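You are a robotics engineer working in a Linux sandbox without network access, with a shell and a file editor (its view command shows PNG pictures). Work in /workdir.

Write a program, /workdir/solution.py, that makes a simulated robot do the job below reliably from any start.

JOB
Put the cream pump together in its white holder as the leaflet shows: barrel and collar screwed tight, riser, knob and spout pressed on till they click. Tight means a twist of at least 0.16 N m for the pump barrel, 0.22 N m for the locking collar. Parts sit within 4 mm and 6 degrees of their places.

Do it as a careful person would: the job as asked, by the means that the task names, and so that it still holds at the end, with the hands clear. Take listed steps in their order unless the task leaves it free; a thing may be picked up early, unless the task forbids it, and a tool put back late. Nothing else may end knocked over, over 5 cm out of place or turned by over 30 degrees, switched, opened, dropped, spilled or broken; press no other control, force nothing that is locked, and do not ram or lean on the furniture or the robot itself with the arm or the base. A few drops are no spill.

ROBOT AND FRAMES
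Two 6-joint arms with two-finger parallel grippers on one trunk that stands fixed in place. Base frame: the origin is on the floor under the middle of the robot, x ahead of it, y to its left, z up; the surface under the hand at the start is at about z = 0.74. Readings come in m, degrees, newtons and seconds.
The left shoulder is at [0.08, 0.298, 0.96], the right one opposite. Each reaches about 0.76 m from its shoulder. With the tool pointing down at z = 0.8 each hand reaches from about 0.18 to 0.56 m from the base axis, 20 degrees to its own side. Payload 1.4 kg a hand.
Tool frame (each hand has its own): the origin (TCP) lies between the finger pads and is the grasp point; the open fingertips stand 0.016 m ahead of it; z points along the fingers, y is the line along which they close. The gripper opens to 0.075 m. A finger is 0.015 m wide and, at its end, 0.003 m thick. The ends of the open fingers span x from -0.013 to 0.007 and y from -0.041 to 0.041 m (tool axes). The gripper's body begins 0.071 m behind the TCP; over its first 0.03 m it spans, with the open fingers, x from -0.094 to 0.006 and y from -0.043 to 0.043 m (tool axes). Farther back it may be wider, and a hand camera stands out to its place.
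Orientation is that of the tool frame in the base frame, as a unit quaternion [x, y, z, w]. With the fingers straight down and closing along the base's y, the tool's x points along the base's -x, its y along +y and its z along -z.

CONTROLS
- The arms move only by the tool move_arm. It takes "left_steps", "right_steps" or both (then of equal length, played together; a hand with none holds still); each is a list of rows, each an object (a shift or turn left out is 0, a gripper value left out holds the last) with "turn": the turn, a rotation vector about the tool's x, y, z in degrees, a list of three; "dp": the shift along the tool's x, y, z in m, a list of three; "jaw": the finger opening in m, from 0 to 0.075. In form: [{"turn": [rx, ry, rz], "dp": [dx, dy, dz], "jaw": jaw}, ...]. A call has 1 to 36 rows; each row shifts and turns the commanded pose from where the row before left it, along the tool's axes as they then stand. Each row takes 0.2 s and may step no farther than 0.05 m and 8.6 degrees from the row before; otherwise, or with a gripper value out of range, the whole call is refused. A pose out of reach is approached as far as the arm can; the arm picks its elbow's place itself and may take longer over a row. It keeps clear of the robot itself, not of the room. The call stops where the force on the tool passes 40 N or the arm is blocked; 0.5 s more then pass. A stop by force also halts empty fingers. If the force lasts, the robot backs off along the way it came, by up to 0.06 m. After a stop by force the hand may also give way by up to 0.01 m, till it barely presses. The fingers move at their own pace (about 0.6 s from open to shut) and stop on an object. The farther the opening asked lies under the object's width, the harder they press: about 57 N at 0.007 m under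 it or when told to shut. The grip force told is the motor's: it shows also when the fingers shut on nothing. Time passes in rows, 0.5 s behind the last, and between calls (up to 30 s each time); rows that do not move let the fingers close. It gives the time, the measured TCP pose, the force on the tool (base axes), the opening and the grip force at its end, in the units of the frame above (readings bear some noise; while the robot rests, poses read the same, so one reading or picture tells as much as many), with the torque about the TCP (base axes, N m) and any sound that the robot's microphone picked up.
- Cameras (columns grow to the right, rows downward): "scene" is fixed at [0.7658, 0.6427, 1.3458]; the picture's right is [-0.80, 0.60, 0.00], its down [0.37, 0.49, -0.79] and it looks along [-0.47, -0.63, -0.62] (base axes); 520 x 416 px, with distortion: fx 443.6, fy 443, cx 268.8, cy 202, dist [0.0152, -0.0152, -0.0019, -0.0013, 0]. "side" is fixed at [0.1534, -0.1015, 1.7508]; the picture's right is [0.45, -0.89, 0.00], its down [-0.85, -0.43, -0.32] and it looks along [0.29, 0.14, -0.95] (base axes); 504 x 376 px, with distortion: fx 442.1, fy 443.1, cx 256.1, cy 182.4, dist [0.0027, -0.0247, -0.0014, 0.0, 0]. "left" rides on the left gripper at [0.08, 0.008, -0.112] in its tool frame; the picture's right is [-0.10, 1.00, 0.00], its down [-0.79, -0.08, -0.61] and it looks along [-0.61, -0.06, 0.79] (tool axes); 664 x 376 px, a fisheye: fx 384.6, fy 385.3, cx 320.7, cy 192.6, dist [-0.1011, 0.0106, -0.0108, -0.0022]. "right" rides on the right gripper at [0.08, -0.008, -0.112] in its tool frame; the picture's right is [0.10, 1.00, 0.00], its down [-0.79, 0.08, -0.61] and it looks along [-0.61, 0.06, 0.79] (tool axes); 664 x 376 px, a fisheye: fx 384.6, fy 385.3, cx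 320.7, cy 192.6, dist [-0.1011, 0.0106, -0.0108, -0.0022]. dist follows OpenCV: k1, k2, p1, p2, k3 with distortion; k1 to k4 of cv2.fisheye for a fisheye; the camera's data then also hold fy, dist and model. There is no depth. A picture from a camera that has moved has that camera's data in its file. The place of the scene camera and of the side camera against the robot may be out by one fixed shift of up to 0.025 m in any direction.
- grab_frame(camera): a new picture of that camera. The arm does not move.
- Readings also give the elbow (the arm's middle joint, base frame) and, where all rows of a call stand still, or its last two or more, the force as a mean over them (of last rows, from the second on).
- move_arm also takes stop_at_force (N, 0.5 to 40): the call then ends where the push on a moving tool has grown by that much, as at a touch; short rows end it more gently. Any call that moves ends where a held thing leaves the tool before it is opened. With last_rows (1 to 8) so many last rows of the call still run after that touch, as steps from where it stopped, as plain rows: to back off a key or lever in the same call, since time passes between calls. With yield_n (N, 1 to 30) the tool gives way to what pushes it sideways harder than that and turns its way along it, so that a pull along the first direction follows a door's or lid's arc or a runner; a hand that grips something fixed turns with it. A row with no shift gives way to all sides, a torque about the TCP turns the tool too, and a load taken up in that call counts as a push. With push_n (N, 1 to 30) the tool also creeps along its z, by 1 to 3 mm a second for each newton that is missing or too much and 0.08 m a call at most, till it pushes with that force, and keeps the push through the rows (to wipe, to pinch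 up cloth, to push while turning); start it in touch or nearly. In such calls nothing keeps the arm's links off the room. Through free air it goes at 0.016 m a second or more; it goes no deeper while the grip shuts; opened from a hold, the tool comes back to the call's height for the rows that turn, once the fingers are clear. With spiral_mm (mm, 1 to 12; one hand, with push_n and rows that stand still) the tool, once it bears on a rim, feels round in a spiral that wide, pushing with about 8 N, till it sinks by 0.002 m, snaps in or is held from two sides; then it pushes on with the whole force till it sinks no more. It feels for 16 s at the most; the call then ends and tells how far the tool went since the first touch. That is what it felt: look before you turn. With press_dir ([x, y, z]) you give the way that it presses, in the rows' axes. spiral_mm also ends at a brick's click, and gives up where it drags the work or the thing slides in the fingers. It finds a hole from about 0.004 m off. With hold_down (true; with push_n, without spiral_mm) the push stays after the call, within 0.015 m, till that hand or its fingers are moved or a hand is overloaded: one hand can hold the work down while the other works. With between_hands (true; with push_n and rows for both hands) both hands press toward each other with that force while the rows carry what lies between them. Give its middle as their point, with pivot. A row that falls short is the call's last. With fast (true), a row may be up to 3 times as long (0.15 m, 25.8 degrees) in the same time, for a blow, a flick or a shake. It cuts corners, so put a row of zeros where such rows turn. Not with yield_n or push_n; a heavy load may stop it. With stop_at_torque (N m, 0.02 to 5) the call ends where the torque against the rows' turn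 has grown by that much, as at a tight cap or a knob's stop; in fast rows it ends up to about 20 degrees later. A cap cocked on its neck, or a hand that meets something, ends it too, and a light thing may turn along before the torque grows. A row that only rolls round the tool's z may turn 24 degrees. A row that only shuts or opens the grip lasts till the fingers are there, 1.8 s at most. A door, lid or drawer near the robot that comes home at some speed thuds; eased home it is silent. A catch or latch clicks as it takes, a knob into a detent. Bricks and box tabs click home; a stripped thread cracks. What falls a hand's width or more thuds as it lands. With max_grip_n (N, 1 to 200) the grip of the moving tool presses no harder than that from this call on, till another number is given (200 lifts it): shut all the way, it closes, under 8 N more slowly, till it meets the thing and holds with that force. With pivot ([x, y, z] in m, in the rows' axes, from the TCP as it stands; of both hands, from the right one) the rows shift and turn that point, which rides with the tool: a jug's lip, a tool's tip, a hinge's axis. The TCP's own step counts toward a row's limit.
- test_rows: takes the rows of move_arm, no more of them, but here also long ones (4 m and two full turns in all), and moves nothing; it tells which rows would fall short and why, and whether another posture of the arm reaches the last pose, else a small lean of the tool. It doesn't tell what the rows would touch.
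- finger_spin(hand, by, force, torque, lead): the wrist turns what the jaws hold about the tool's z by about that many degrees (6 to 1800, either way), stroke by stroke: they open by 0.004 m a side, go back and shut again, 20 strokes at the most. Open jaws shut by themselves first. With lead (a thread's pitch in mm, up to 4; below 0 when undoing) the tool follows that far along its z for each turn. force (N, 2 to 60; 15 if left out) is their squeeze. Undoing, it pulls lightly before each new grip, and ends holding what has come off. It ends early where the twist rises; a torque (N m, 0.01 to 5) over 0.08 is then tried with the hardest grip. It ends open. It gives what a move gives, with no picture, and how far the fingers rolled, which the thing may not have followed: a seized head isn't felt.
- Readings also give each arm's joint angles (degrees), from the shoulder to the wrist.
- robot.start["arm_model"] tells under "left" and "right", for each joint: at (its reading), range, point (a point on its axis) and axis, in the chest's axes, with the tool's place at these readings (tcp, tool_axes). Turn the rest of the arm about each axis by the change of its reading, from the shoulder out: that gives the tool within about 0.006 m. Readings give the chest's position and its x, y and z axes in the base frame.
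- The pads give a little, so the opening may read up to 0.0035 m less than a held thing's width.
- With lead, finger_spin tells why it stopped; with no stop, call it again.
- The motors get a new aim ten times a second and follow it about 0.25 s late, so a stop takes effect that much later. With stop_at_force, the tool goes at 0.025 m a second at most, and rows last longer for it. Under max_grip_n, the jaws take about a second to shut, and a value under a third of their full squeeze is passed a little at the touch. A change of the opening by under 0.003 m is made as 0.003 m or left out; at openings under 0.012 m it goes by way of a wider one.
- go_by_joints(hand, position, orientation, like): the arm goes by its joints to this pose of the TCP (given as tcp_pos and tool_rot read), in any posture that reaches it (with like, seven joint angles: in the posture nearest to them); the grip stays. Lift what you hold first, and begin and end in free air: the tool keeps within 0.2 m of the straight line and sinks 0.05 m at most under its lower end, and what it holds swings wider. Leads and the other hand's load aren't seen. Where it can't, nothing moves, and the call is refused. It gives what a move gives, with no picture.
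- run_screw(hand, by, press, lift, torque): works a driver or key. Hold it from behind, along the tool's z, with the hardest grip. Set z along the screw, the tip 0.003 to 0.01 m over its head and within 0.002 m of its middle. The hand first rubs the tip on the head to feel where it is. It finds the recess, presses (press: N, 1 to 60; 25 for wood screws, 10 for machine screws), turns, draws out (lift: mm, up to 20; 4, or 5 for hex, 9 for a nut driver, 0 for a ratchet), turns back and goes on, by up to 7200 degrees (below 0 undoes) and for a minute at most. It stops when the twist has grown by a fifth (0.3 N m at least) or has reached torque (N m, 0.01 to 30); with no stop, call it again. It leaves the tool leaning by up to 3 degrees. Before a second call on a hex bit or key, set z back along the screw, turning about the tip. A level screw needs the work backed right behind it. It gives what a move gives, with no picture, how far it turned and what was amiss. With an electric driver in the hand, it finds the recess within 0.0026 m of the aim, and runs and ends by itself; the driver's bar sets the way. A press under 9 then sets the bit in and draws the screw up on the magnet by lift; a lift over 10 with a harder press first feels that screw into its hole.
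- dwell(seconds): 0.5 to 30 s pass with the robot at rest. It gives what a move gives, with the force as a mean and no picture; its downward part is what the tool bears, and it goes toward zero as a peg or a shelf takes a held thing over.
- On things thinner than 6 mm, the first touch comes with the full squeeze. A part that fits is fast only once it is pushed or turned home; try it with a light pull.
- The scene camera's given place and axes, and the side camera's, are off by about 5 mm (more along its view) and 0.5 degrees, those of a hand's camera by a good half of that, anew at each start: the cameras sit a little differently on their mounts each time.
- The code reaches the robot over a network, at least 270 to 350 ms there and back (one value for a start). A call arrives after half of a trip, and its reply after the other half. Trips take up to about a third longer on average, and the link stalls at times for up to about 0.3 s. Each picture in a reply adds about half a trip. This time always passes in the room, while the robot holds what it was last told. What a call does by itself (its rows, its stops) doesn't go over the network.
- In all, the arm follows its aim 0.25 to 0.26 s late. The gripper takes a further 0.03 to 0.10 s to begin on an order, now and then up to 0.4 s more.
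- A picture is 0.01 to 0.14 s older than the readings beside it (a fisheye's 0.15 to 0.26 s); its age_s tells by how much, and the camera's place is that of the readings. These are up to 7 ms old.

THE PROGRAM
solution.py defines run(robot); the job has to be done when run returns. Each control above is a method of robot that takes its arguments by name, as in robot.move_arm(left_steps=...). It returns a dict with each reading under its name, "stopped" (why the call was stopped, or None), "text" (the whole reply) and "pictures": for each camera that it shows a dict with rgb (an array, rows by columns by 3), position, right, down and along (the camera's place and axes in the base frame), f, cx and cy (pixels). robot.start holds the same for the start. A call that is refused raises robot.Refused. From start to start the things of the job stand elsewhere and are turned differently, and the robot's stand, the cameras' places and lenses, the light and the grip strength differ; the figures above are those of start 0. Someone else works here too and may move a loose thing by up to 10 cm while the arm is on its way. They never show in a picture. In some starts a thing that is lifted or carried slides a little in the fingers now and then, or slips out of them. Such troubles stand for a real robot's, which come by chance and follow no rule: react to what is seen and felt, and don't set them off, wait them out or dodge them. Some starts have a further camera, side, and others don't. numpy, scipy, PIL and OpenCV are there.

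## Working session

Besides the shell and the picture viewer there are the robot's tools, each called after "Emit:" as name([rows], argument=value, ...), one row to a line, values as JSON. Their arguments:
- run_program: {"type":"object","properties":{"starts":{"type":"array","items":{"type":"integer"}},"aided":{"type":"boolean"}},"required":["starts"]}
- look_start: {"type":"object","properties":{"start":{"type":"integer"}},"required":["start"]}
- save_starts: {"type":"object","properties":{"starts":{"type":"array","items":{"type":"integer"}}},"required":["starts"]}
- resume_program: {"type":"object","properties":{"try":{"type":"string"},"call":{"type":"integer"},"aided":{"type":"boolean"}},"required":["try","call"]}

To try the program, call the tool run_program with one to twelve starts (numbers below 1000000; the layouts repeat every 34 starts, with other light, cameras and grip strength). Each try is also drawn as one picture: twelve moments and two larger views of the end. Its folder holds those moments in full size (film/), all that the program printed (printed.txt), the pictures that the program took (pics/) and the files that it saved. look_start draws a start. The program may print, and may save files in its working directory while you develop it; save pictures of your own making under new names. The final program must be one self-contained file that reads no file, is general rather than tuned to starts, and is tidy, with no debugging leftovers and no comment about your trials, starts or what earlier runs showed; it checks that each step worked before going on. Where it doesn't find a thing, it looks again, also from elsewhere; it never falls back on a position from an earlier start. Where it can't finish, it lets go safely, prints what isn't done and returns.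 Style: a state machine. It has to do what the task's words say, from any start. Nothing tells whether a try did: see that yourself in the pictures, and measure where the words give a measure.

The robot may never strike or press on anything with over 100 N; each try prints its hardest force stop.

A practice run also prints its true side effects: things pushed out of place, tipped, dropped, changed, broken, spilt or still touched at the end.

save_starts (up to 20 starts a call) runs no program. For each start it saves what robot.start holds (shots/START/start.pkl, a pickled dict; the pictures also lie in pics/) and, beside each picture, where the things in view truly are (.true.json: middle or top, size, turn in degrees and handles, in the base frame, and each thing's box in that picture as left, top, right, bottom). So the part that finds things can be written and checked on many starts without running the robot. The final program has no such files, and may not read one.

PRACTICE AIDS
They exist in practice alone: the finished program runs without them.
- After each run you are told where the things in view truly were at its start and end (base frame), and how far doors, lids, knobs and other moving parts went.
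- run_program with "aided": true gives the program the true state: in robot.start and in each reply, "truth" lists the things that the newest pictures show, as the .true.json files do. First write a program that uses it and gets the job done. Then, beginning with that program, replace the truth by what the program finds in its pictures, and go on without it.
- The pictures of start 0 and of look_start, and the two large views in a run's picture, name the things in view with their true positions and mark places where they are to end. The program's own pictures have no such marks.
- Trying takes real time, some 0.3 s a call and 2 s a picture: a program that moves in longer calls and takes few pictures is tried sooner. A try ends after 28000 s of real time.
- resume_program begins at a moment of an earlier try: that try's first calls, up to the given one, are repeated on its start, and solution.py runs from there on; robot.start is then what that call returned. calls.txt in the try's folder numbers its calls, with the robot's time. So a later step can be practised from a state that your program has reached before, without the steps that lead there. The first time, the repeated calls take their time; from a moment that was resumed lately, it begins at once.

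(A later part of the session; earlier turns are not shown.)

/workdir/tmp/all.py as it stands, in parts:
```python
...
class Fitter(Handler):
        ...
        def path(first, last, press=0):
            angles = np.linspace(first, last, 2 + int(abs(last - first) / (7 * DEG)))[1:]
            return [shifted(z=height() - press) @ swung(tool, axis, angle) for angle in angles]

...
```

Emit:
run_program(starts=[160,161,162,163,164,165,166,167,168,169])

```text
start 160: the program ran to its end; ended at 1506 s after 899 calls; force stops 0; side effects: none; picture: runs/058_start160/film.png
truly, at the start (base frame, m): valve body middle [0.317, 0.395, 0.766], turned 112.0 degrees; valve ball middle [0.367, 0.197, 0.755], turned 85.0 degrees; valve ball middle [0.296, 0.282, 0.755], turned -93.0 degrees; return spring middle [0.508, 0.393, 0.752], turned -46.0 degrees; pump plunger middle [0.408, 0.084, 0.76], turned -20.0 degrees; cover plate middle [0.301, -0.417, 0.746], turned -27.0 degrees; pump barrel middle [0.431, 0.217, 0.768], turned 63.0 degrees; riser tube middle [0.338, -0.216, 0.808], turned -93.0 degrees; locking collar middle [0.236, 0.014, 0.75], turned -30.0 degrees; pump knob middle [0.45, -0.157, 0.752], turned -61.0 degrees; pump spout middle [0.334, -0.291, 0.779], turned -93.0 degrees; drying board middle [0.378, 0.251, 0.752], turned -92.0 degrees; drying board middle [0.288, -0.214, 0.76], turned -93.0 degrees; leaflet middle [0.642, 0.131, 0.873], turned -96.0 degrees; red plug middle [0.284, 0.558, 0.747], turned -90.0 degrees; green plug middle [0.2, 0.558, 0.747], turned -90.0 degrees
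truly, at the end (base frame, m): valve body middle [0.388, 0.001, 0.768], turned -90.0 degrees; valve ball middle [0.389, -0.034, 0.763], turned -172.0 degrees; valve ball middle [0.389, 0.03, 0.769], turned 51.0 degrees; return spring middle [0.39, 0.031, 0.805], turned -168.0 degrees; pump plunger middle [0.389, 0.03, 0.87], turned 15.0 degrees; cover plate middle [0.388, -0.001, 0.851], turned -92.0 degrees; pump barrel middle [0.389, 0.03, 0.819], turned 124.0 degrees; riser tube middle [0.388, -0.034, 0.835], turned -60.0 degrees; locking collar middle [0.389, 0.03, 0.867], turned -12.0 degrees; pump knob middle [0.389, 0.03, 0.91], turned -20.0 degrees; pump spout middle [0.364, -0.035, 0.897], turned -88.0 degrees; green plug middle [0.2, 0.558, 0.747], turned -90.0 degrees; red plug middle [0.284, 0.558, 0.747], turned -90.0 degrees; blue plug middle [0.242, 0.628, 0.747], turned -90.0 degrees; yellow plug middle [0.326, 0.628, 0.747], turned -90.0 degrees; yellow price ticket middle [0.35, -0.729, 0.77], turned -90.0 degrees
The body is in place.
The first ball is in place.
The second ball is in place.
The barrel is in place.
The riser is in place.
The spring is in place.
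The plunger is in place.
The cover is in place.
The collar is in place.
The knob is in place.
The spout is in place.
The pump is together.

start 161: the program ran to its end; ended at 1557 s after 906 calls; force stops 0; side effects: none; picture: runs/058_start161/film.png
truly, at the start (base frame, m): valve body middle [0.347, 0.403, 0.76], turned -87.0 degrees; valve ball middle [0.442, 0.075, 0.755], turned 1.0 degrees; valve ball middle [0.446, 0.167, 0.755], turned 117.0 degrees; return spring middle [0.545, -0.036, 0.767], turned 177.0 degrees; pump plunger middle [0.216, 0.104, 0.777], turned -93.0 degrees; cover plate middle [0.243, -0.058, 0.746], turned 105.0 degrees; pump barrel middle [0.51, 0.266, 0.76], turned 158.0 degrees; riser tube middle [0.489, -0.304, 0.808], turned -97.0 degrees; locking collar middle [0.242, -0.295, 0.75], turned 45.0 degrees; pump knob middle [0.393, -0.239, 0.76], turned 135.0 degrees; pump spout middle [0.481, -0.378, 0.779], turned -97.0 degrees; drying board middle [0.348, 0.195, 0.752], turned -90.0 degrees; drying board middle [0.439, -0.298, 0.76], turned -97.0 degrees; leaflet middle [0.686, 0.008, 0.873], turned -91.0 degrees; red plug middle [0.284, 0.508, 0.747], turned -90.0 degrees
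truly, at the end (base frame, m): valve body middle [0.388, -0.049, 0.768], turned -90.0 degrees; return spring middle [0.39, -0.02, 0.805], turned -178.0 degrees; pump plunger middle [0.389, -0.02, 0.87], turned -52.0 degrees; cover plate middle [0.388, -0.05, 0.851], turned -92.0 degrees; pump barrel middle [0.388, -0.02, 0.819], turned -159.0 degrees; riser tube middle [0.388, -0.084, 0.835], turned -74.0 degrees; locking collar middle [0.388, -0.02, 0.867], turned 162.0 degrees; pump knob middle [0.389, -0.02, 0.91], turned -137.0 degrees; pump spout middle [0.364, -0.084, 0.897], turned -91.0 degrees; green plug middle [0.2, 0.508, 0.747], turned -90.0 degrees; red plug middle [0.284, 0.508, 0.747], turned -90.0 degrees; blue plug middle [0.242, 0.578, 0.747], turned -90.0 degrees; yellow plug middle [0.326, 0.578, 0.747], turned -90.0 degrees; drying board middle [0.439, -0.298, 0.76], turned -97.0 degrees; drying board middle [0.348, 0.195, 0.752], turned -90.0 degrees; yellow price ticket middle [0.35, -0.779, 0.77], turned -90.0 degrees
The body is in place.
The first ball is in place.
Setback: the second ball is not where it was.
The second ball is in place.
The barrel is in place.
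The riser is in place.
The spring is in place.
The plunger is in place.
The cover is in place.
The collar is in place.
The knob is in place.
The spout is in place.
The pump is together.

start 162: the program ran to its end; ended at 1644 s after 969 calls; force stops 0; side effects: none; picture: runs/058_start162/film.png
truly, at the start (base frame, m): valve body middle [0.671, 0.296, 0.76], turned 84.0 degrees; valve ball middle [0.392, 0.056, 0.747], turned -75.0 degrees; valve ball middle [0.589, 0.254, 0.747], turned -36.0 degrees; return spring middle [0.344, 0.09, 0.767], turned 176.0 degrees; pump plunger middle [0.341, 0.283, 0.785], turned -107.0 degrees; cover plate middle [0.549, -0.212, 0.751], turned 34.0 degrees; pump barrel middle [0.343, 0.005, 0.76], turned 0.0 degrees; riser tube middle [0.454, -0.231, 0.808], turned -68.0 degrees; locking collar middle [0.414, -0.048, 0.75], turned 59.0 degrees; pump knob middle [0.638, -0.344, 0.752], turned 2.0 degrees; pump spout middle [0.483, -0.3, 0.779], turned -68.0 degrees; drying board middle [0.408, -0.249, 0.76], turned -68.0 degrees; drying board middle [0.427, 0.26, 0.752], turned -97.0 degrees
truly, at the end (base frame, m): valve body middle [0.489, 0.001, 0.768], turned -90.0 degrees; return spring middle [0.489, 0.031, 0.805], turned -115.0 degrees; pump plunger middle [0.489, 0.03, 0.87], turned -69.0 degrees; cover plate middle [0.488, 0.0, 0.851], turned -91.0 degrees; pump barrel middle [0.489, 0.03, 0.819], turned 137.0 degrees; riser tube middle [0.489, -0.034, 0.835], turned -20.0 degrees; locking collar middle [0.489, 0.03, 0.867], turned 54.0 degrees; pump knob middle [0.489, 0.03, 0.91], turned 38.0 degrees; pump spout middle [0.464, -0.034, 0.897], turned -89.0 degrees; drying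 board middle [0.408, -0.249, 0.76], turned -68.0 degrees; drying board middle [0.427, 0.26, 0.752], turned -97.0 degrees; yellow price ticket middle [0.45, -0.729, 0.77], turned -90.0 degrees
The body is in place.
The first ball is in place.
The second ball is in place.
The barrel is in place.
The riser is in place.
The spring is in place.
The plunger is in place.
The cover is in place.
Setback: the collar is not where it was.
The collar is in place.
The knob is in place.
The spout is in place.
The pump is together.

start 163: the program ran to its end; ended at 1576 s after 868 calls; force stops 0; side effects: none; picture: runs/058_start163/film.png
truly, at the start (base frame, m): valve body middle [0.285, -0.009, 0.76], turned -91.0 degrees; valve ball middle [0.516, 0.053, 0.747], turned -99.0 degrees; valve ball middle [0.407, 0.342, 0.747], turned -22.0 degrees; return spring middle [0.261, 0.119, 0.775], turned 138.0 degrees; pump plunger middle [0.419, 0.032, 0.761], turned 180.0 degrees; cover plate middle [0.314, -0.478, 0.751], turned -68.0 degrees; pump barrel middle [0.507, -0.069, 0.76], turned 85.0 degrees; riser tube middle [0.44, -0.306, 0.808], turned -89.0 degrees; locking collar middle [0.204, -0.004, 0.75], turned 159.0 degrees; pump knob middle [0.261, -0.137, 0.752], turned 40.0 degrees; pump spout middle [0.442, -0.381, 0.779], turned -89.0 degrees; drying board middle [0.348, 0.195, 0.752], turned -90.0 degrees; drying board middle [0.39, -0.307, 0.76], turned -89.0 degrees; leaflet middle [0.679, -0.094, 0.873], turned -84.0 degrees
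truly, at the end (base frame, m): valve body middle [0.388, -0.049, 0.768], turned -90.0 degrees; pump plunger middle [0.389, -0.02, 0.87], turned -61.0 degrees; cover plate middle [0.388, -0.051, 0.851], turned -92.0 degrees; pump barrel middle [0.388, -0.02, 0.819], turned 179.0 degrees; riser tube middle [0.388, -0.084, 0.835], turned -75.0 degrees; locking collar middle [0.388, -0.02, 0.867], turned -52.0 degrees; pump knob middle [0.389, -0.02, 0.91], turned -23.0 degrees; pump spout middle [0.364, -0.084, 0.897], turned -91.0 degrees; red plug middle [0.284, 0.508, 0.747], turned -90.0 degrees; green plug middle [0.2, 0.508, 0.747], turned -90.0 degrees; blue plug middle [0.242, 0.578, 0.747], turned -90.0 degrees; yellow plug middle [0.326, 0.578, 0.747], turned -90.0 degrees; drying board middle [0.39, -0.307, 0.76], turned -89.0 degrees; drying board middle [0.348, 0.195, 0.752], turned -90.0 degrees; yellow price ticket middle [0.35, -0.779, 0.77], turned -90.0 degrees; lane divider middle [0.448, -0.779, 0.769], turned -90.0 degrees
Setback: the spring is not where it was.
The body is in place.
The first ball is in place.
The second ball is in place.
The barrel is in place.
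The riser is in place.
The spring is in place.
The plunger is in place.
The cover is in place.
The collar is in place.
The knob is in place.
The spout is in place.
The pump is together.

start 164: the program ran to its end; ended at 1020 s after 552 calls; force stops 0; side effects: pump cover is still touched; picture: runs/058_start164/film.png
truly, at the start (base frame, m): valve body middle [0.595, 0.481, 0.76], turned 8.0 degrees; valve ball middle [0.402, 0.286, 0.755], turned 125.0 degrees; valve ball middle [0.394, 0.215, 0.755], turned 110.0 degrees; return spring middle [0.574, -0.018, 0.767], turned 4.0 degrees; pump plunger middle [0.578, 0.112, 0.777], turned 175.0 degrees; cover plate middle [0.364, -0.173, 0.754], turned -44.0 degrees; pump barrel middle [0.33, 0.035, 0.76], turned -170.0 degrees; riser tube middle [0.474, -0.184, 0.808], turned -86.0 degrees; locking collar middle [0.512, -0.317, 0.755], turned 40.0 degrees; pump knob middle [0.681, -0.175, 0.752], turned -44.0 degrees; pump spout middle [0.48, -0.259, 0.779], turned -86.0 degrees; drying board middle [0.462, 0.27, 0.752], turned -88.0 degrees; yellow price ticket middle [0.45, -0.679, 0.77], turned -90.0 degrees; drying board middle [0.424, -0.188, 0.76], turned -86.0 degrees; green price ticket middle [0.45, -0.742, 0.77], turned -90.0 degrees; lane divider middle [0.548, -0.679, 0.769], turned -90.0 degrees
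truly, at the end (base frame, m): valve body middle [0.488, 0.051, 0.768], turned -90.0 degrees; return spring middle [0.486, 0.08, 0.805], turned 0.0 degrees; pump plunger middle [0.488, 0.081, 0.87], turned -163.0 degrees; cover plate middle [0.481, 0.043, 0.89], turned -91.0 degrees; pump barrel middle [0.488, 0.08, 0.819], turned 120.0 degrees; riser tube middle [0.488, 0.016, 0.835], turned -68.0 degrees; locking collar middle [0.512, -0.317, 0.755], turned 40.0 degrees; pump knob middle [0.681, -0.175, 0.752], turned -44.0 degrees; pump spout middle [0.48, -0.259, 0.779], turned -86.0 degrees; drying board middle [0.424, -0.188, 0.76], turned -86.0 degrees; drying board middle [0.462, 0.27, 0.752], turned -88.0 degrees; leaflet middle [0.76, 0.119, 0.873], turned -98.0 degrees
The body is in place.
The first ball is in place.
The second ball is in place.
The barrel is in place.
The riser is in place.
Setback: the spring is not where it was.
The spring is in place.
The plunger is in place.
Setback: out of the left arm's reach.
Setback: out of the left arm's reach.
Setback: out of the left arm's reach.
Setback: out of the left arm's reach.
Setback: out of the left arm's reach.
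Setback: out of the left arm's reach.
Setback: out of the left arm's reach.
Setback: out of the left arm's reach.
Setback: out of the left arm's reach.
Setback: out of the left arm's reach.
Setback: out of the left arm's reach.
Setback: out of the left arm's reach.
Not done: cover, collar, knob, spout.

start 165: the program ran to its end; ended at 1952 s after 1153 calls; force stops 0; side effects: none; picture: runs/058_start165/film.png
truly, at the start (base frame, m): valve body middle [0.437, 0.408, 0.767], turned -119.0 degrees; valve ball middle [0.628, 0.19, 0.747], turned -167.0 degrees; valve ball middle [0.524, 0.245, 0.755], turned 34.0 degrees; return spring middle [0.417, 0.215, 0.775], turned 10.0 degrees; pump plunger middle [0.382, 0.27, 0.785], turned 33.0 degrees; cover plate middle [0.533, -0.193, 0.754], turned 20.0 degrees; pump barrel middle [0.367, 0.129, 0.764], turned -161.0 degrees; riser tube middle [0.527, -0.285, 0.808], turned -94.0 degrees; locking collar middle [0.365, -0.364, 0.757], turned -54.0 degrees; pump knob middle [0.621, -0.072, 0.752], turned -82.0 degrees; pump spout middle [0.522, -0.36, 0.779], turned -94.0 degrees; green plug middle [0.35, 0.558, 0.747], turned -90.0 degrees; red plug middle [0.434, 0.558, 0.747], turned -90.0 degrees; blue plug middle [0.392, 0.628, 0.747], turned -90.0 degrees; drying board middle [0.477, -0.282, 0.76], turned -94.0 degrees; yellow plug middle [0.476, 0.628, 0.747], turned -90.0 degrees
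truly, at the end (base frame, m): valve body middle [0.539, 0.002, 0.768], turned -90.0 degrees; return spring middle [0.54, 0.031, 0.805], turned 43.0 degrees; pump plunger middle [0.539, 0.031, 0.87], turned 73.0 degrees; cover plate middle [0.538, 0.0, 0.851], turned -90.0 degrees; pump barrel middle [0.539, 0.031, 0.819], turned 137.0 degrees; riser tube middle [0.539, -0.033, 0.835], turned -80.0 degrees; locking collar middle [0.539, 0.031, 0.867], turned -68.0 degrees; pump knob middle [0.539, 0.031, 0.91], turned -126.0 degrees; pump spout middle [0.514, -0.034, 0.897], turned -89.0 degrees; green plug middle [0.35, 0.558, 0.747], turned -90.0 degrees; red plug middle [0.434, 0.558, 0.747], turned -90.0 degrees; blue plug middle [0.392, 0.628, 0.747], turned -90.0 degrees; drying board middle [0.477, -0.283, 0.76], turned -94.0 degrees; yellow plug middle [0.476, 0.628, 0.747], turned -90.0 degrees; drying board middle [0.462, 0.254, 0.752], turned -109.0 degrees; yellow price ticket middle [0.5, -0.729, 0.77], turned -90.0 degrees
Setback: the body is not where it was.
Setback: the body slipped out of the fingers.
The body is in place.
The first ball is in place.
The second ball is in place.
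The barrel is in place.
The riser is in place.
The spring is in place.
The plunger is in place.
The cover is in place.
The collar is in place.
The knob is in place.
The spout is in place.
The pump is together.

start 166: the program ran to its end; ended at 1412 s after 828 calls; force stops 0; side effects: none; picture: runs/058_start166/film.png
truly, at the start (base frame, m): valve body middle [0.301, 0.096, 0.768], turned -13.0 degrees; valve ball middle [0.499, -0.055, 0.747], turned -8.0 degrees; valve ball middle [0.322, -0.014, 0.747], turned 108.0 degrees; return spring middle [0.469, 0.198, 0.775], turned 126.0 degrees; pump plunger middle [0.372, 0.203, 0.785], turned -139.0 degrees; cover plate middle [0.34, -0.428, 0.754], turned 42.0 degrees; pump barrel middle [0.48, -0.115, 0.761], turned -27.0 degrees; riser tube middle [0.456, -0.336, 0.808], turned -101.0 degrees; locking collar middle [0.221, -0.047, 0.75], turned -46.0 degrees; pump knob middle [0.215, -0.246, 0.752], turned 24.0 degrees; pump spout middle [0.442, -0.41, 0.779], turned -101.0 degrees; drying board middle [0.407, -0.326, 0.76], turned -101.0 degrees; drying board middle [0.362, 0.142, 0.752], turned -97.0 degrees; leaflet middle [0.706, -0.145, 0.873], turned -89.0 degrees
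truly, at the end (base frame, m): valve body middle [0.388, -0.099, 0.768], turned -91.0 degrees; valve ball middle [0.387, -0.134, 0.763], turned -35.0 degrees; valve ball middle [0.388, -0.07, 0.769], turned -131.0 degrees; return spring middle [0.388, -0.071, 0.805], turned 151.0 degrees; pump plunger middle [0.389, -0.07, 0.87], turned -109.0 degrees; cover plate middle [0.387, -0.099, 0.851], turned -91.0 degrees; pump barrel middle [0.388, -0.07, 0.819], turned 165.0 degrees; riser tube middle [0.388, -0.134, 0.835], turned -72.0 degrees; locking collar middle [0.388, -0.07, 0.867], turned -26.0 degrees; pump knob middle [0.389, -0.07, 0.91], turned -74.0 degrees; pump spout middle [0.363, -0.134, 0.897], turned -90.0 degrees; green plug middle [0.2, 0.458, 0.747], turned -90.0 degrees; drying board middle [0.407, -0.326, 0.76], turned -101.0 degrees; yellow price ticket middle [0.35, -0.829, 0.77], turned -90.0 degrees; drying board middle [0.362, 0.142, 0.752], turned -97.0 degrees
The body is in place.
The first ball is in place.
The second ball is in place.
The barrel is in place.
The riser is in place.
The spring is in place.
The plunger is in place.
The cover is in place.
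The collar is in place.
The knob is in place.
The spout is in place.
The pump is together.

start 167: the program ran to its end; ended at 1632 s after 894 calls; force stops 0; side effects: none; picture: runs/058_start167/film.png
truly, at the start (base frame, m): valve body middle [0.255, 0.203, 0.767], turned -18.0 degrees; valve ball middle [0.313, 0.028, 0.747], turned 143.0 degrees; valve ball middle [0.364, -0.054, 0.764], turned -32.0 degrees; return spring middle [0.491, -0.022, 0.767], turned -60.0 degrees; pump plunger middle [0.524, -0.142, 0.777], turned -86.0 degrees; cover plate middle [0.241, -0.167, 0.751], turned 18.0 degrees; pump barrel middle [0.254, 0.354, 0.76], turned 13.0 degrees; riser tube middle [0.374, -0.272, 0.808], turned -82.0 degrees; locking collar middle [0.269, -0.283, 0.758], turned 128.0 degrees; pump knob middle [0.421, -0.267, 0.76], turned 175.0 degrees; pump spout middle [0.385, -0.347, 0.779], turned -82.0 degrees; drying board middle [0.324, -0.279, 0.76], turned -82.0 degrees; drying board middle [0.367, 0.187, 0.752], turned -87.0 degrees; leaflet middle [0.706, -0.025, 0.873], turned -96.0 degrees
truly, at the end (base frame, m): valve body middle [0.388, -0.049, 0.768], turned -90.0 degrees; valve ball middle [0.389, -0.02, 0.769], turned 162.0 degrees; valve ball middle [0.387, -0.084, 0.763], turned -106.0 degrees; return spring middle [0.389, -0.018, 0.805], turned -61.0 degrees; pump plunger middle [0.388, -0.019, 0.87], turned -51.0 degrees; cover plate middle [0.388, -0.05, 0.851], turned -90.0 degrees; pump barrel middle [0.388, -0.02, 0.819], turned 105.0 degrees; riser tube middle [0.388, -0.084, 0.835], turned -56.0 degrees; locking collar middle [0.388, -0.02, 0.867], turned -121.0 degrees; pump knob middle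 [0.388, -0.019, 0.91], turned 165.0 degrees; pump spout middle [0.364, -0.083, 0.897], turned -90.0 degrees; red plug middle [0.284, 0.508, 0.747], turned -90.0 degrees; green plug middle [0.2, 0.508, 0.747], turned -90.0 degrees; blue plug middle [0.242, 0.578, 0.747], turned -90.0 degrees; yellow plug middle [0.326, 0.578, 0.747], turned -90.0 degrees; drying board middle [0.324, -0.279, 0.76], turned -82.0 degrees
Setback: the body slipped out of the fingers.
The body is in place.
The first ball is in place.
The second ball is in place.
The barrel is in place.
The riser is in place.
The spring is in place.
The plunger is in place.
Setback: the cover slipped out of the fingers.
The cover is in place.
The collar is in place.
The knob is in place.
The spout is in place.
The pump is together.

start 168: the program ran to its end; ended at 1325 s after 775 calls; force stops 0; side effects: none; picture: runs/058_start168/film.png
truly, at the start (base frame, m): valve body middle [0.325, 0.13, 0.768], turned -75.0 degrees; valve ball middle [0.43, 0.088, 0.755], turned 144.0 degrees; valve ball middle [0.37, -0.088, 0.747], turned -149.0 degrees; return spring middle [0.572, -0.202, 0.767], turned 92.0 degrees; pump plunger middle [0.558, 0.264, 0.777], turned -17.0 degrees; cover plate middle [0.292, -0.357, 0.754], turned -108.0 degrees; pump barrel middle [0.243, -0.028, 0.761], turned 8.0 degrees; riser tube middle [0.387, -0.334, 0.808], turned -85.0 degrees; locking collar middle [0.334, -0.146, 0.75], turned 95.0 degrees; pump knob middle [0.312, -0.501, 0.752], turned 32.0 degrees; pump spout middle [0.394, -0.409, 0.779], turned -85.0 degrees; drying board middle [0.337, -0.338, 0.76], turned -85.0 degrees; drying board middle [0.391, 0.148, 0.752], turned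 -80.0 degrees; leaflet middle [0.717, -0.213, 0.873], turned -85.0 degrees
truly, at the end (base frame, m): valve body middle [0.438, -0.098, 0.768], turned -90.0 degrees; valve ball middle [0.438, -0.07, 0.769], turned 123.0 degrees; valve ball middle [0.438, -0.133, 0.763], turned 17.0 degrees; return spring middle [0.439, -0.07, 0.805], turned 108.0 degrees; pump plunger middle [0.439, -0.07, 0.87], turned -60.0 degrees; cover plate middle [0.438, -0.1, 0.851], turned -93.0 degrees; pump barrel middle [0.438, -0.069, 0.819], turned 101.0 degrees; riser tube middle [0.438, -0.133, 0.835], turned -49.0 degrees; locking collar middle [0.438, -0.069, 0.867], turned 25.0 degrees; pump knob middle [0.439, -0.07, 0.91], turned 170.0 degrees; pump spout middle [0.414, -0.133, 0.897], turned -91.0 degrees; red plug middle [0.334, 0.458, 0.747], turned -90.0 degrees; yellow plug middle [0.376, 0.528, 0.747], turned -90.0 degrees; drying board middle [0.337, -0.338, 0.76], turned -85.0 degrees; drying board middle [0.391, 0.148, 0.752], turned -80.0 degrees
The body is in place.
The first ball is in place.
The second ball is in place.
The barrel is in place.
The riser is in place.
The spring is in place.
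The plunger is in place.
The cover is in place.
The collar is in place.
The knob is in place.
The spout is in place.
The pump is together.

start 169: the program ran to its end; ended at 1506 s after 866 calls; force stops 0; side effects: none; picture: runs/058_start169/film.png
truly, at the start (base frame, m): valve body middle [0.272, 0.116, 0.76], turned 89.0 degrees; valve ball middle [0.49, 0.055, 0.747], turned 9.0 degrees; valve ball middle [0.55, 0.008, 0.747], turned 125.0 degrees; return spring middle [0.341, 0.02, 0.767], turned -35.0 degrees; pump plunger middle [0.571, -0.044, 0.777], turned -151.0 degrees; cover plate middle [0.316, -0.114, 0.746], turned 109.0 degrees; pump barrel middle [0.41, 0.344, 0.768], turned -36.0 degrees; riser tube middle [0.421, -0.323, 0.808], turned -89.0 degrees; locking collar middle [0.533, -0.259, 0.75], turned 96.0 degrees; pump knob middle [0.343, -0.439, 0.76], turned -53.0 degrees; pump spout middle [0.423, -0.398, 0.779], turned -89.0 degrees; drying board middle [0.371, -0.323, 0.76], turned -89.0 degrees; drying board middle [0.439, 0.231, 0.752], turned -94.0 degrees; leaflet middle [0.728, -0.019, 0.873], turned -85.0 degrees; red plug middle [0.334, 0.508, 0.747], turned -90.0 degrees; green plug middle [0.25, 0.508, 0.747], turned -90.0 degrees
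truly, at the end (base frame, m): valve body middle [0.438, -0.049, 0.768], turned -90.0 degrees; valve ball middle [0.439, -0.02, 0.769], turned 83.0 degrees; return spring middle [0.44, -0.02, 0.805], turned -47.0 degrees; pump plunger middle [0.439, -0.02, 0.87], turned -146.0 degrees; cover plate middle [0.438, -0.051, 0.851], turned -92.0 degrees; pump barrel middle [0.439, -0.02, 0.819], turned 163.0 degrees; riser tube middle [0.438, -0.084, 0.835], turned -46.0 degrees; locking collar middle [0.439, -0.02, 0.867], turned 147.0 degrees; pump knob middle [0.439, -0.02, 0.91], turned 74.0 degrees; pump spout middle [0.414, -0.084, 0.897], turned -90.0 degrees; green plug middle [0.25, 0.508, 0.747], turned -90.0 degrees; red plug middle [0.334, 0.508, 0.747], turned -90.0 degrees; blue plug middle [0.292, 0.578, 0.747], turned -90.0 degrees; drying board middle [0.371, -0.323, 0.76], turned -89.0 degrees; drying board middle [0.439, 0.231, 0.752], turned -94.0 degrees; yellow price ticket middle [0.4, -0.779, 0.77], turned -90.0 degrees
Setback: the body is not where it was.
The body is in place.
The first ball is in place.
The second ball is in place.
The barrel is in place.
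The riser is in place.
The spring is in place.
The plunger is in place.
The cover is in place.
The collar is in place.
The knob is in place.
The spout is in place.
The pump is together.
```

```bash
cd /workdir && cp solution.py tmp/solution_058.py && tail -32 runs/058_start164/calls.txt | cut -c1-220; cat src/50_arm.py
```

```text
521 975.3 s move_arm
522 975.6 s grab_frame
523 977.5 s move_arm
524 977.8 s grab_frame
525 979.2 s move_arm
526 979.6 s grab_frame
527 981.8 s move_arm
528 983.2 s move_arm
529 983.5 s grab_frame
530 989.9 s move_arm
531 990.3 s grab_frame
532 991.4 s grab_frame
533 1000.2 s move_arm
534 1000.5 s grab_frame
535 1002.4 s move_arm
536 1003.4 s move_arm
537 1003.7 s grab_frame
538 1004.4 s grab_frame
539 1006.0 s move_arm
540 1007.0 s move_arm
541 1007.3 s grab_frame
542 1008.0 s grab_frame
543 1010.0 s move_arm
544 1011.4 s move_arm
545 1012.9 s move_arm
546 1014.3 s move_arm
547 1015.5 s move_arm
548 1016.5 s move_arm
549 1017.5 s move_arm
550 1017.9 s grab_frame
551 1018.6 s grab_frame
552 1019.7 s grab_frame
# ---------------------------------------------------------------------------------------------
# Moving an arm.
# ---------------------------------------------------------------------------------------------

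class Setback(Exception):
    """Something did not go as planned, and the step has to be tried anew."""


OPEN, SHUT = 0.075, 0.0


def joint_line(start, end, step=5 * DEG):
    count = 1 + int(abs(end - start).max() / step)
    return np.linspace(start, end, count + 1)[1:]


class Arm:
    def __init__(self, robot, world, hand):
        self.robot, self.world, self.hand, self.name = robot, world, hand, hand.name
        self.command, self.reply = hand.reading, robot.start
        self.halted = self.clicked = False
        self.partner = self.load = self.grasp = self.origin = None
        self.parking = np.array([45 * hand.side, -12, 108, 66, 0, 0]) * DEG

    def call(self, control, **arguments):
        reply = self.reply = getattr(self.robot, control)(**arguments)
        for name, hand in self.world.hands.items():
            turn = Rotation.from_quat(reply[name + "_tool_rot"]).as_matrix()
            hand.arrive(pose(turn, reply[name + "_tcp_pos"]), reply[name + "_finger_gap"])
        self.halted = bool(reply["stopped"]) or "out of reach" in reply["text"]
        if self.halted:
            self.command = self.hand.reading
        self.clicked |= "snap" in str(reply.get("heard"))
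        if self.load and self.hand.gap < 5 * MM:
            thing, self.load = self.load, None
            thing.lose()
            raise Setback(f"the {thing.name} slipped out of the fingers")

    def force(self):
        return np.array(self.reply[self.name + "_force"])

    def torque_about(self, point):
        """The torque with which the tool turns clockwise about an upright through this point."""
        lever = self.hand.pose()[:3, 3] - point
        return (self.reply[self.name + "_wrist_torque"] + np.cross(lever, self.force()))[2]

    def tool_for(self, place):
        """The tool pose that brings the held thing to this pose."""
        return place @ inverse(self.load.local)

    def play(self, commands, step=0.04, jaw=None, rest=0, **options):
        """Sends the command through these poses. Tells whether it was halted on the way."""
        rows = []
        for goal in commands:
            whole = to_twist(inverse(self.command) @ goal)
            count = 1 + int(max(length(whole[:3]) / (8 * DEG), length(whole[3:]) / step))
            for remaining in range(count, 0, -1):
                twist = to_twist(inverse(self.command) @ goal) / remaining
                self.command = self.command @ from_twist(twist)
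                rows.append({"turn": (twist[:3] / DEG).tolist(), "dp": twist[3:].tolist()})
        rows += [{"turn": [0, 0, 0], "dp": [0, 0, 0]} for _ in range(rest)]
        if jaw is not None:
            rows[0]["jaw"] = float(np.clip(jaw, SHUT, OPEN))
        for first in range(0, len(rows), 36):
            options[self.name + "_steps"] = rows[first:first + 36]
            self.call("move_arm", **options)
            if self.halted:
                break
        return self.halted

    def strain(self):
        """How far the tool is held off its command, in base axes. The arm acts like a spring."""
        return self.hand.reading[:3, 3] - self.command[:3, 3]

    def trim(self, share=0.6):
        """In free air, takes what the tool is off its command for an error of the joints."""
        self.command = blend(self.command, self.hand.reading, share)

    def posture_for(self, tool):
        posture = self.hand.kinematics.solve(tool)
        if self.hand.leeway(posture) < 0:
            raise Setback(f"out of the {self.name} arm's reach")
        return posture

    def glide(self, *tools, **options):
        """Moves through these true poses in straight lines."""
        return self.play([self.hand.reading_at(self.posture_for(tool)) for tool in tools], **options)

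    def push(self, shift, **options):
        """Shifts the command from where it stands, along the true axes of the base."""
        goal = self.hand.reading_at(self.posture_for(shifted(*shift) @ self.hand.pose()))
        return self.play([goal @ inverse(self.hand.reading) @ self.command], **options)

    def settle(self, tool, within=0.6 * MM, point=(0, 0, 0), tries=5):
        """Glides through free air till this point of the tool is there (its height matters less),
        or till the tool bears on something."""
        for _ in range(tries):
            miss = (carry(tool, point) - carry(self.hand.pose(), point)) * (1, 1, 0.4)
            turn = to_twist(inverse(self.hand.pose()) @ tool)[:3]
            if length(miss) < within and length(turn) < 0.7 * DEG or self.force()[2] > 11:
                break
            if self.glide(tool, step=0.015) or length(self.strain()) > 8 * MM:
                raise Setback(f"the {self.name} hand met something")
            self.trim()

    def jaws(self, gap, **options):
        self.play([self.command], jaw=gap, **options)
        return self.hand.gap

    def ease(self):
        """Stops pressing."""
        if length(self.strain()) > 2 * MM:
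            self.play([self.hand.reading], step=5 * MM)

    def release(self, support):
        """Leaves the held thing on another or on the table, and lifts the hand clear."""
        self.ease()
        self.load.attach(support)
        self.load = None
        self.jaws(self.hand.gap + 0.011)
        self.follow(self.way_up(self.hand.posture())[1:3])

    def back_off(self):
        """Lifts the empty hand out from among things."""
        self.ease()
        way = self.way_up(self.hand.posture())
        if len(way) > 1 and self.world.terrain().room(self.hand, way[:1], self.hand.gap) < 5 * MM:
            self.follow(way[1:3])

    def way_up(self, posture):
        """Postures above this one, 20 mm apart, with the tool leaning out where it has to."""
        kinematics, way = self.hand.kinematics, [posture]
        leans = [turned((np.sin(posture[0]), -np.cos(posture[0]), 0), lean * DEG) for lean in range(25)]
        while len(way) < 13:
            tool = shifted(z=0.02) @ kinematics.forward(way[-1])
            postures = kinematics.solve(np.array([about(tool[:3, 3], lean) @ tool for lean in leans]))
            fine = self.hand.leeway(postures) > min(3 * DEG, self.hand.leeway(way[-1]))
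            if not fine.any() or tool[2, 3] > 1.08:
                break
            way.append(postures[fine.argmax()])
        return np.array(way)

    def route(self, goal, jaw=None):
        """Two lists of postures that lead to the goal: up, and then across and down while the
        fingers go to `jaw`. None if all ways are blocked."""
        terrain = self.world.terrain([self.load], self.partner.hand)
        load, gap = self.load and (self.load.shape, self.load.local), self.hand.gap
        gaps = [gap] if jaw is None or abs(jaw - gap) < 3 * MM else np.linspace(gap, jaw, 3)

        def room(postures, openings):
            return np.min([self.hand.spacing(postures, self.partner.hand),
                           *(terrain.room(self.hand, postures, opening, load) for opening in openings)], 0)

        def passable(way, openings):
            rooms = room(way, openings)
            return np.flatnonzero(np.minimum.accumulate(rooms) >= min(rooms[0], 0) - 2 * MM)

        up, down = self.way_up(self.hand.posture()), self.way_up(goal)
        pairs = sorted(itertools.product(passable(up, gaps[:1]), passable(down, gaps)), key=sum)
        leaving, arriving = room(up, gaps), room(down, gaps)
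        for need, (rise, fall) in itertools.product((12 * MM, 5 * MM, 0), pairs):
            if (min(leaving[rise], arriving[fall]) >= need
                    and room(joint_line(up[rise], down[fall], 2 * DEG), gaps).min() >= need):
                first = int(np.argmax(np.minimum.accumulate(leaving[rise::-1])[::-1] >= need))
                way = [*up[1:rise + 1], *joint_line(up[rise], down[fall]), *down[:fall][::-1]]
                return way[:first * (len(gaps) > 1)], way[first * (len(gaps) > 1):]
        return None

    def go(self, goal, jaw=None):
        """Goes to a posture through free air, if there is a way."""
        route = self.route(goal, jaw)
        if route:
            if route[0]:
                self.follow(route[0])
            self.follow(route[1], jaw=jaw)
            if jaw is not None and abs(self.hand.gap - jaw) > 6 * MM:
                self.jaws(jaw)
        return route is not None

    def travel(self, goal, jaw=None):
        """Goes to a posture, after the other arm has made way if it must."""
        if not self.go(goal, jaw):
            self.partner.park()
            if not self.go(goal, jaw):
                raise Setback(f"no free way for the {self.name} arm")

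    def follow(self, postures, **options):
        if self.play([self.hand.reading_at(posture) for posture in postures], rest=2, **options):
            raise Setback(f"the {self.name} arm was stopped")
        self.trim(0.8)

    def above(self, tool, gap, need):
        """The lowest posture over this pose at which the empty hand has that much room."""
        way = self.way_up(self.posture_for(tool))
        roomy = self.world.terrain().room(self.hand, way, gap) > need
        return way[roomy.argmax() if roomy.any() else -1]

    def parked(self):
        return bool(abs(self.hand.posture() - self.parking).max() < 5 * DEG)

    def park(self):
        """Goes out of the way, if need be after the other arm."""
        if not (self.parked() or self.go(self.parking) or self.partner.load):
            self.partner.go(self.partner.parking)
            self.go(self.parking)

    def eye(self):
        return self.hand.camera.pose()[:3, 3]

    def picture(self):
        data = self.robot.grab_frame(camera=self.name)["pictures"][self.name]
        self.hand.arrive(camera_pose(data) @ inverse(self.hand.mount), self.hand.gap)
        return Picture(data, self.hand.gap)
```

View /workdir/runs/058_start164/film.png

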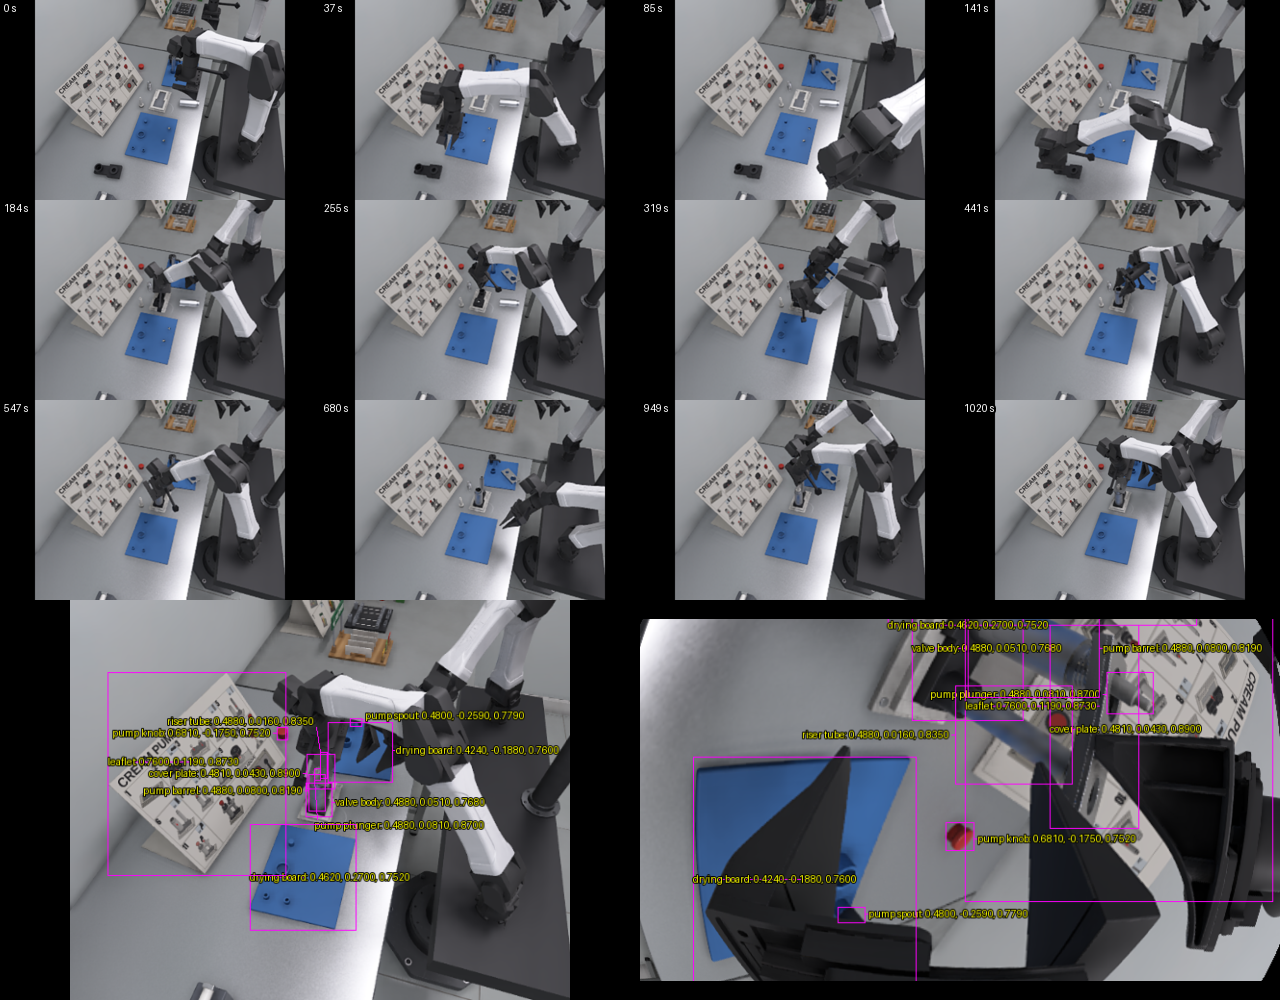

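```bash
cd /workdir/runs/058_start164 && ls pics | grep png | sort -n | tail -13 | tr '\n' ' '; python - <<'E'
import cv2,glob,os,numpy as np
F=sorted(glob.glob('pics/*.png'),key=lambda f:int(os.path.basename(f).split('_')[0]))
F=[F[i] for i in (-12,-10,-9,-5,-4,-3,-2,-1)]
ims=[]
for f in F:
    im=cv2.imread(f); cv2.putText(im,os.path.basename(f),(5,20),0,0.6,(0,255,255),2); ims.append(im)
cv2.imwrite('/workdir/tmp/a.png',np.vstack([np.hstack(ims[i:i+2]) for i in range(0,8,2)]))
E
```

```text
572_left.png 574_left.png 577_left.png 579_left.png 580_left.png 583_right.png 586_left.png 587_right.png 590_left.png 591_right.png 599_left.png 600_left.png 601_right.png 
```

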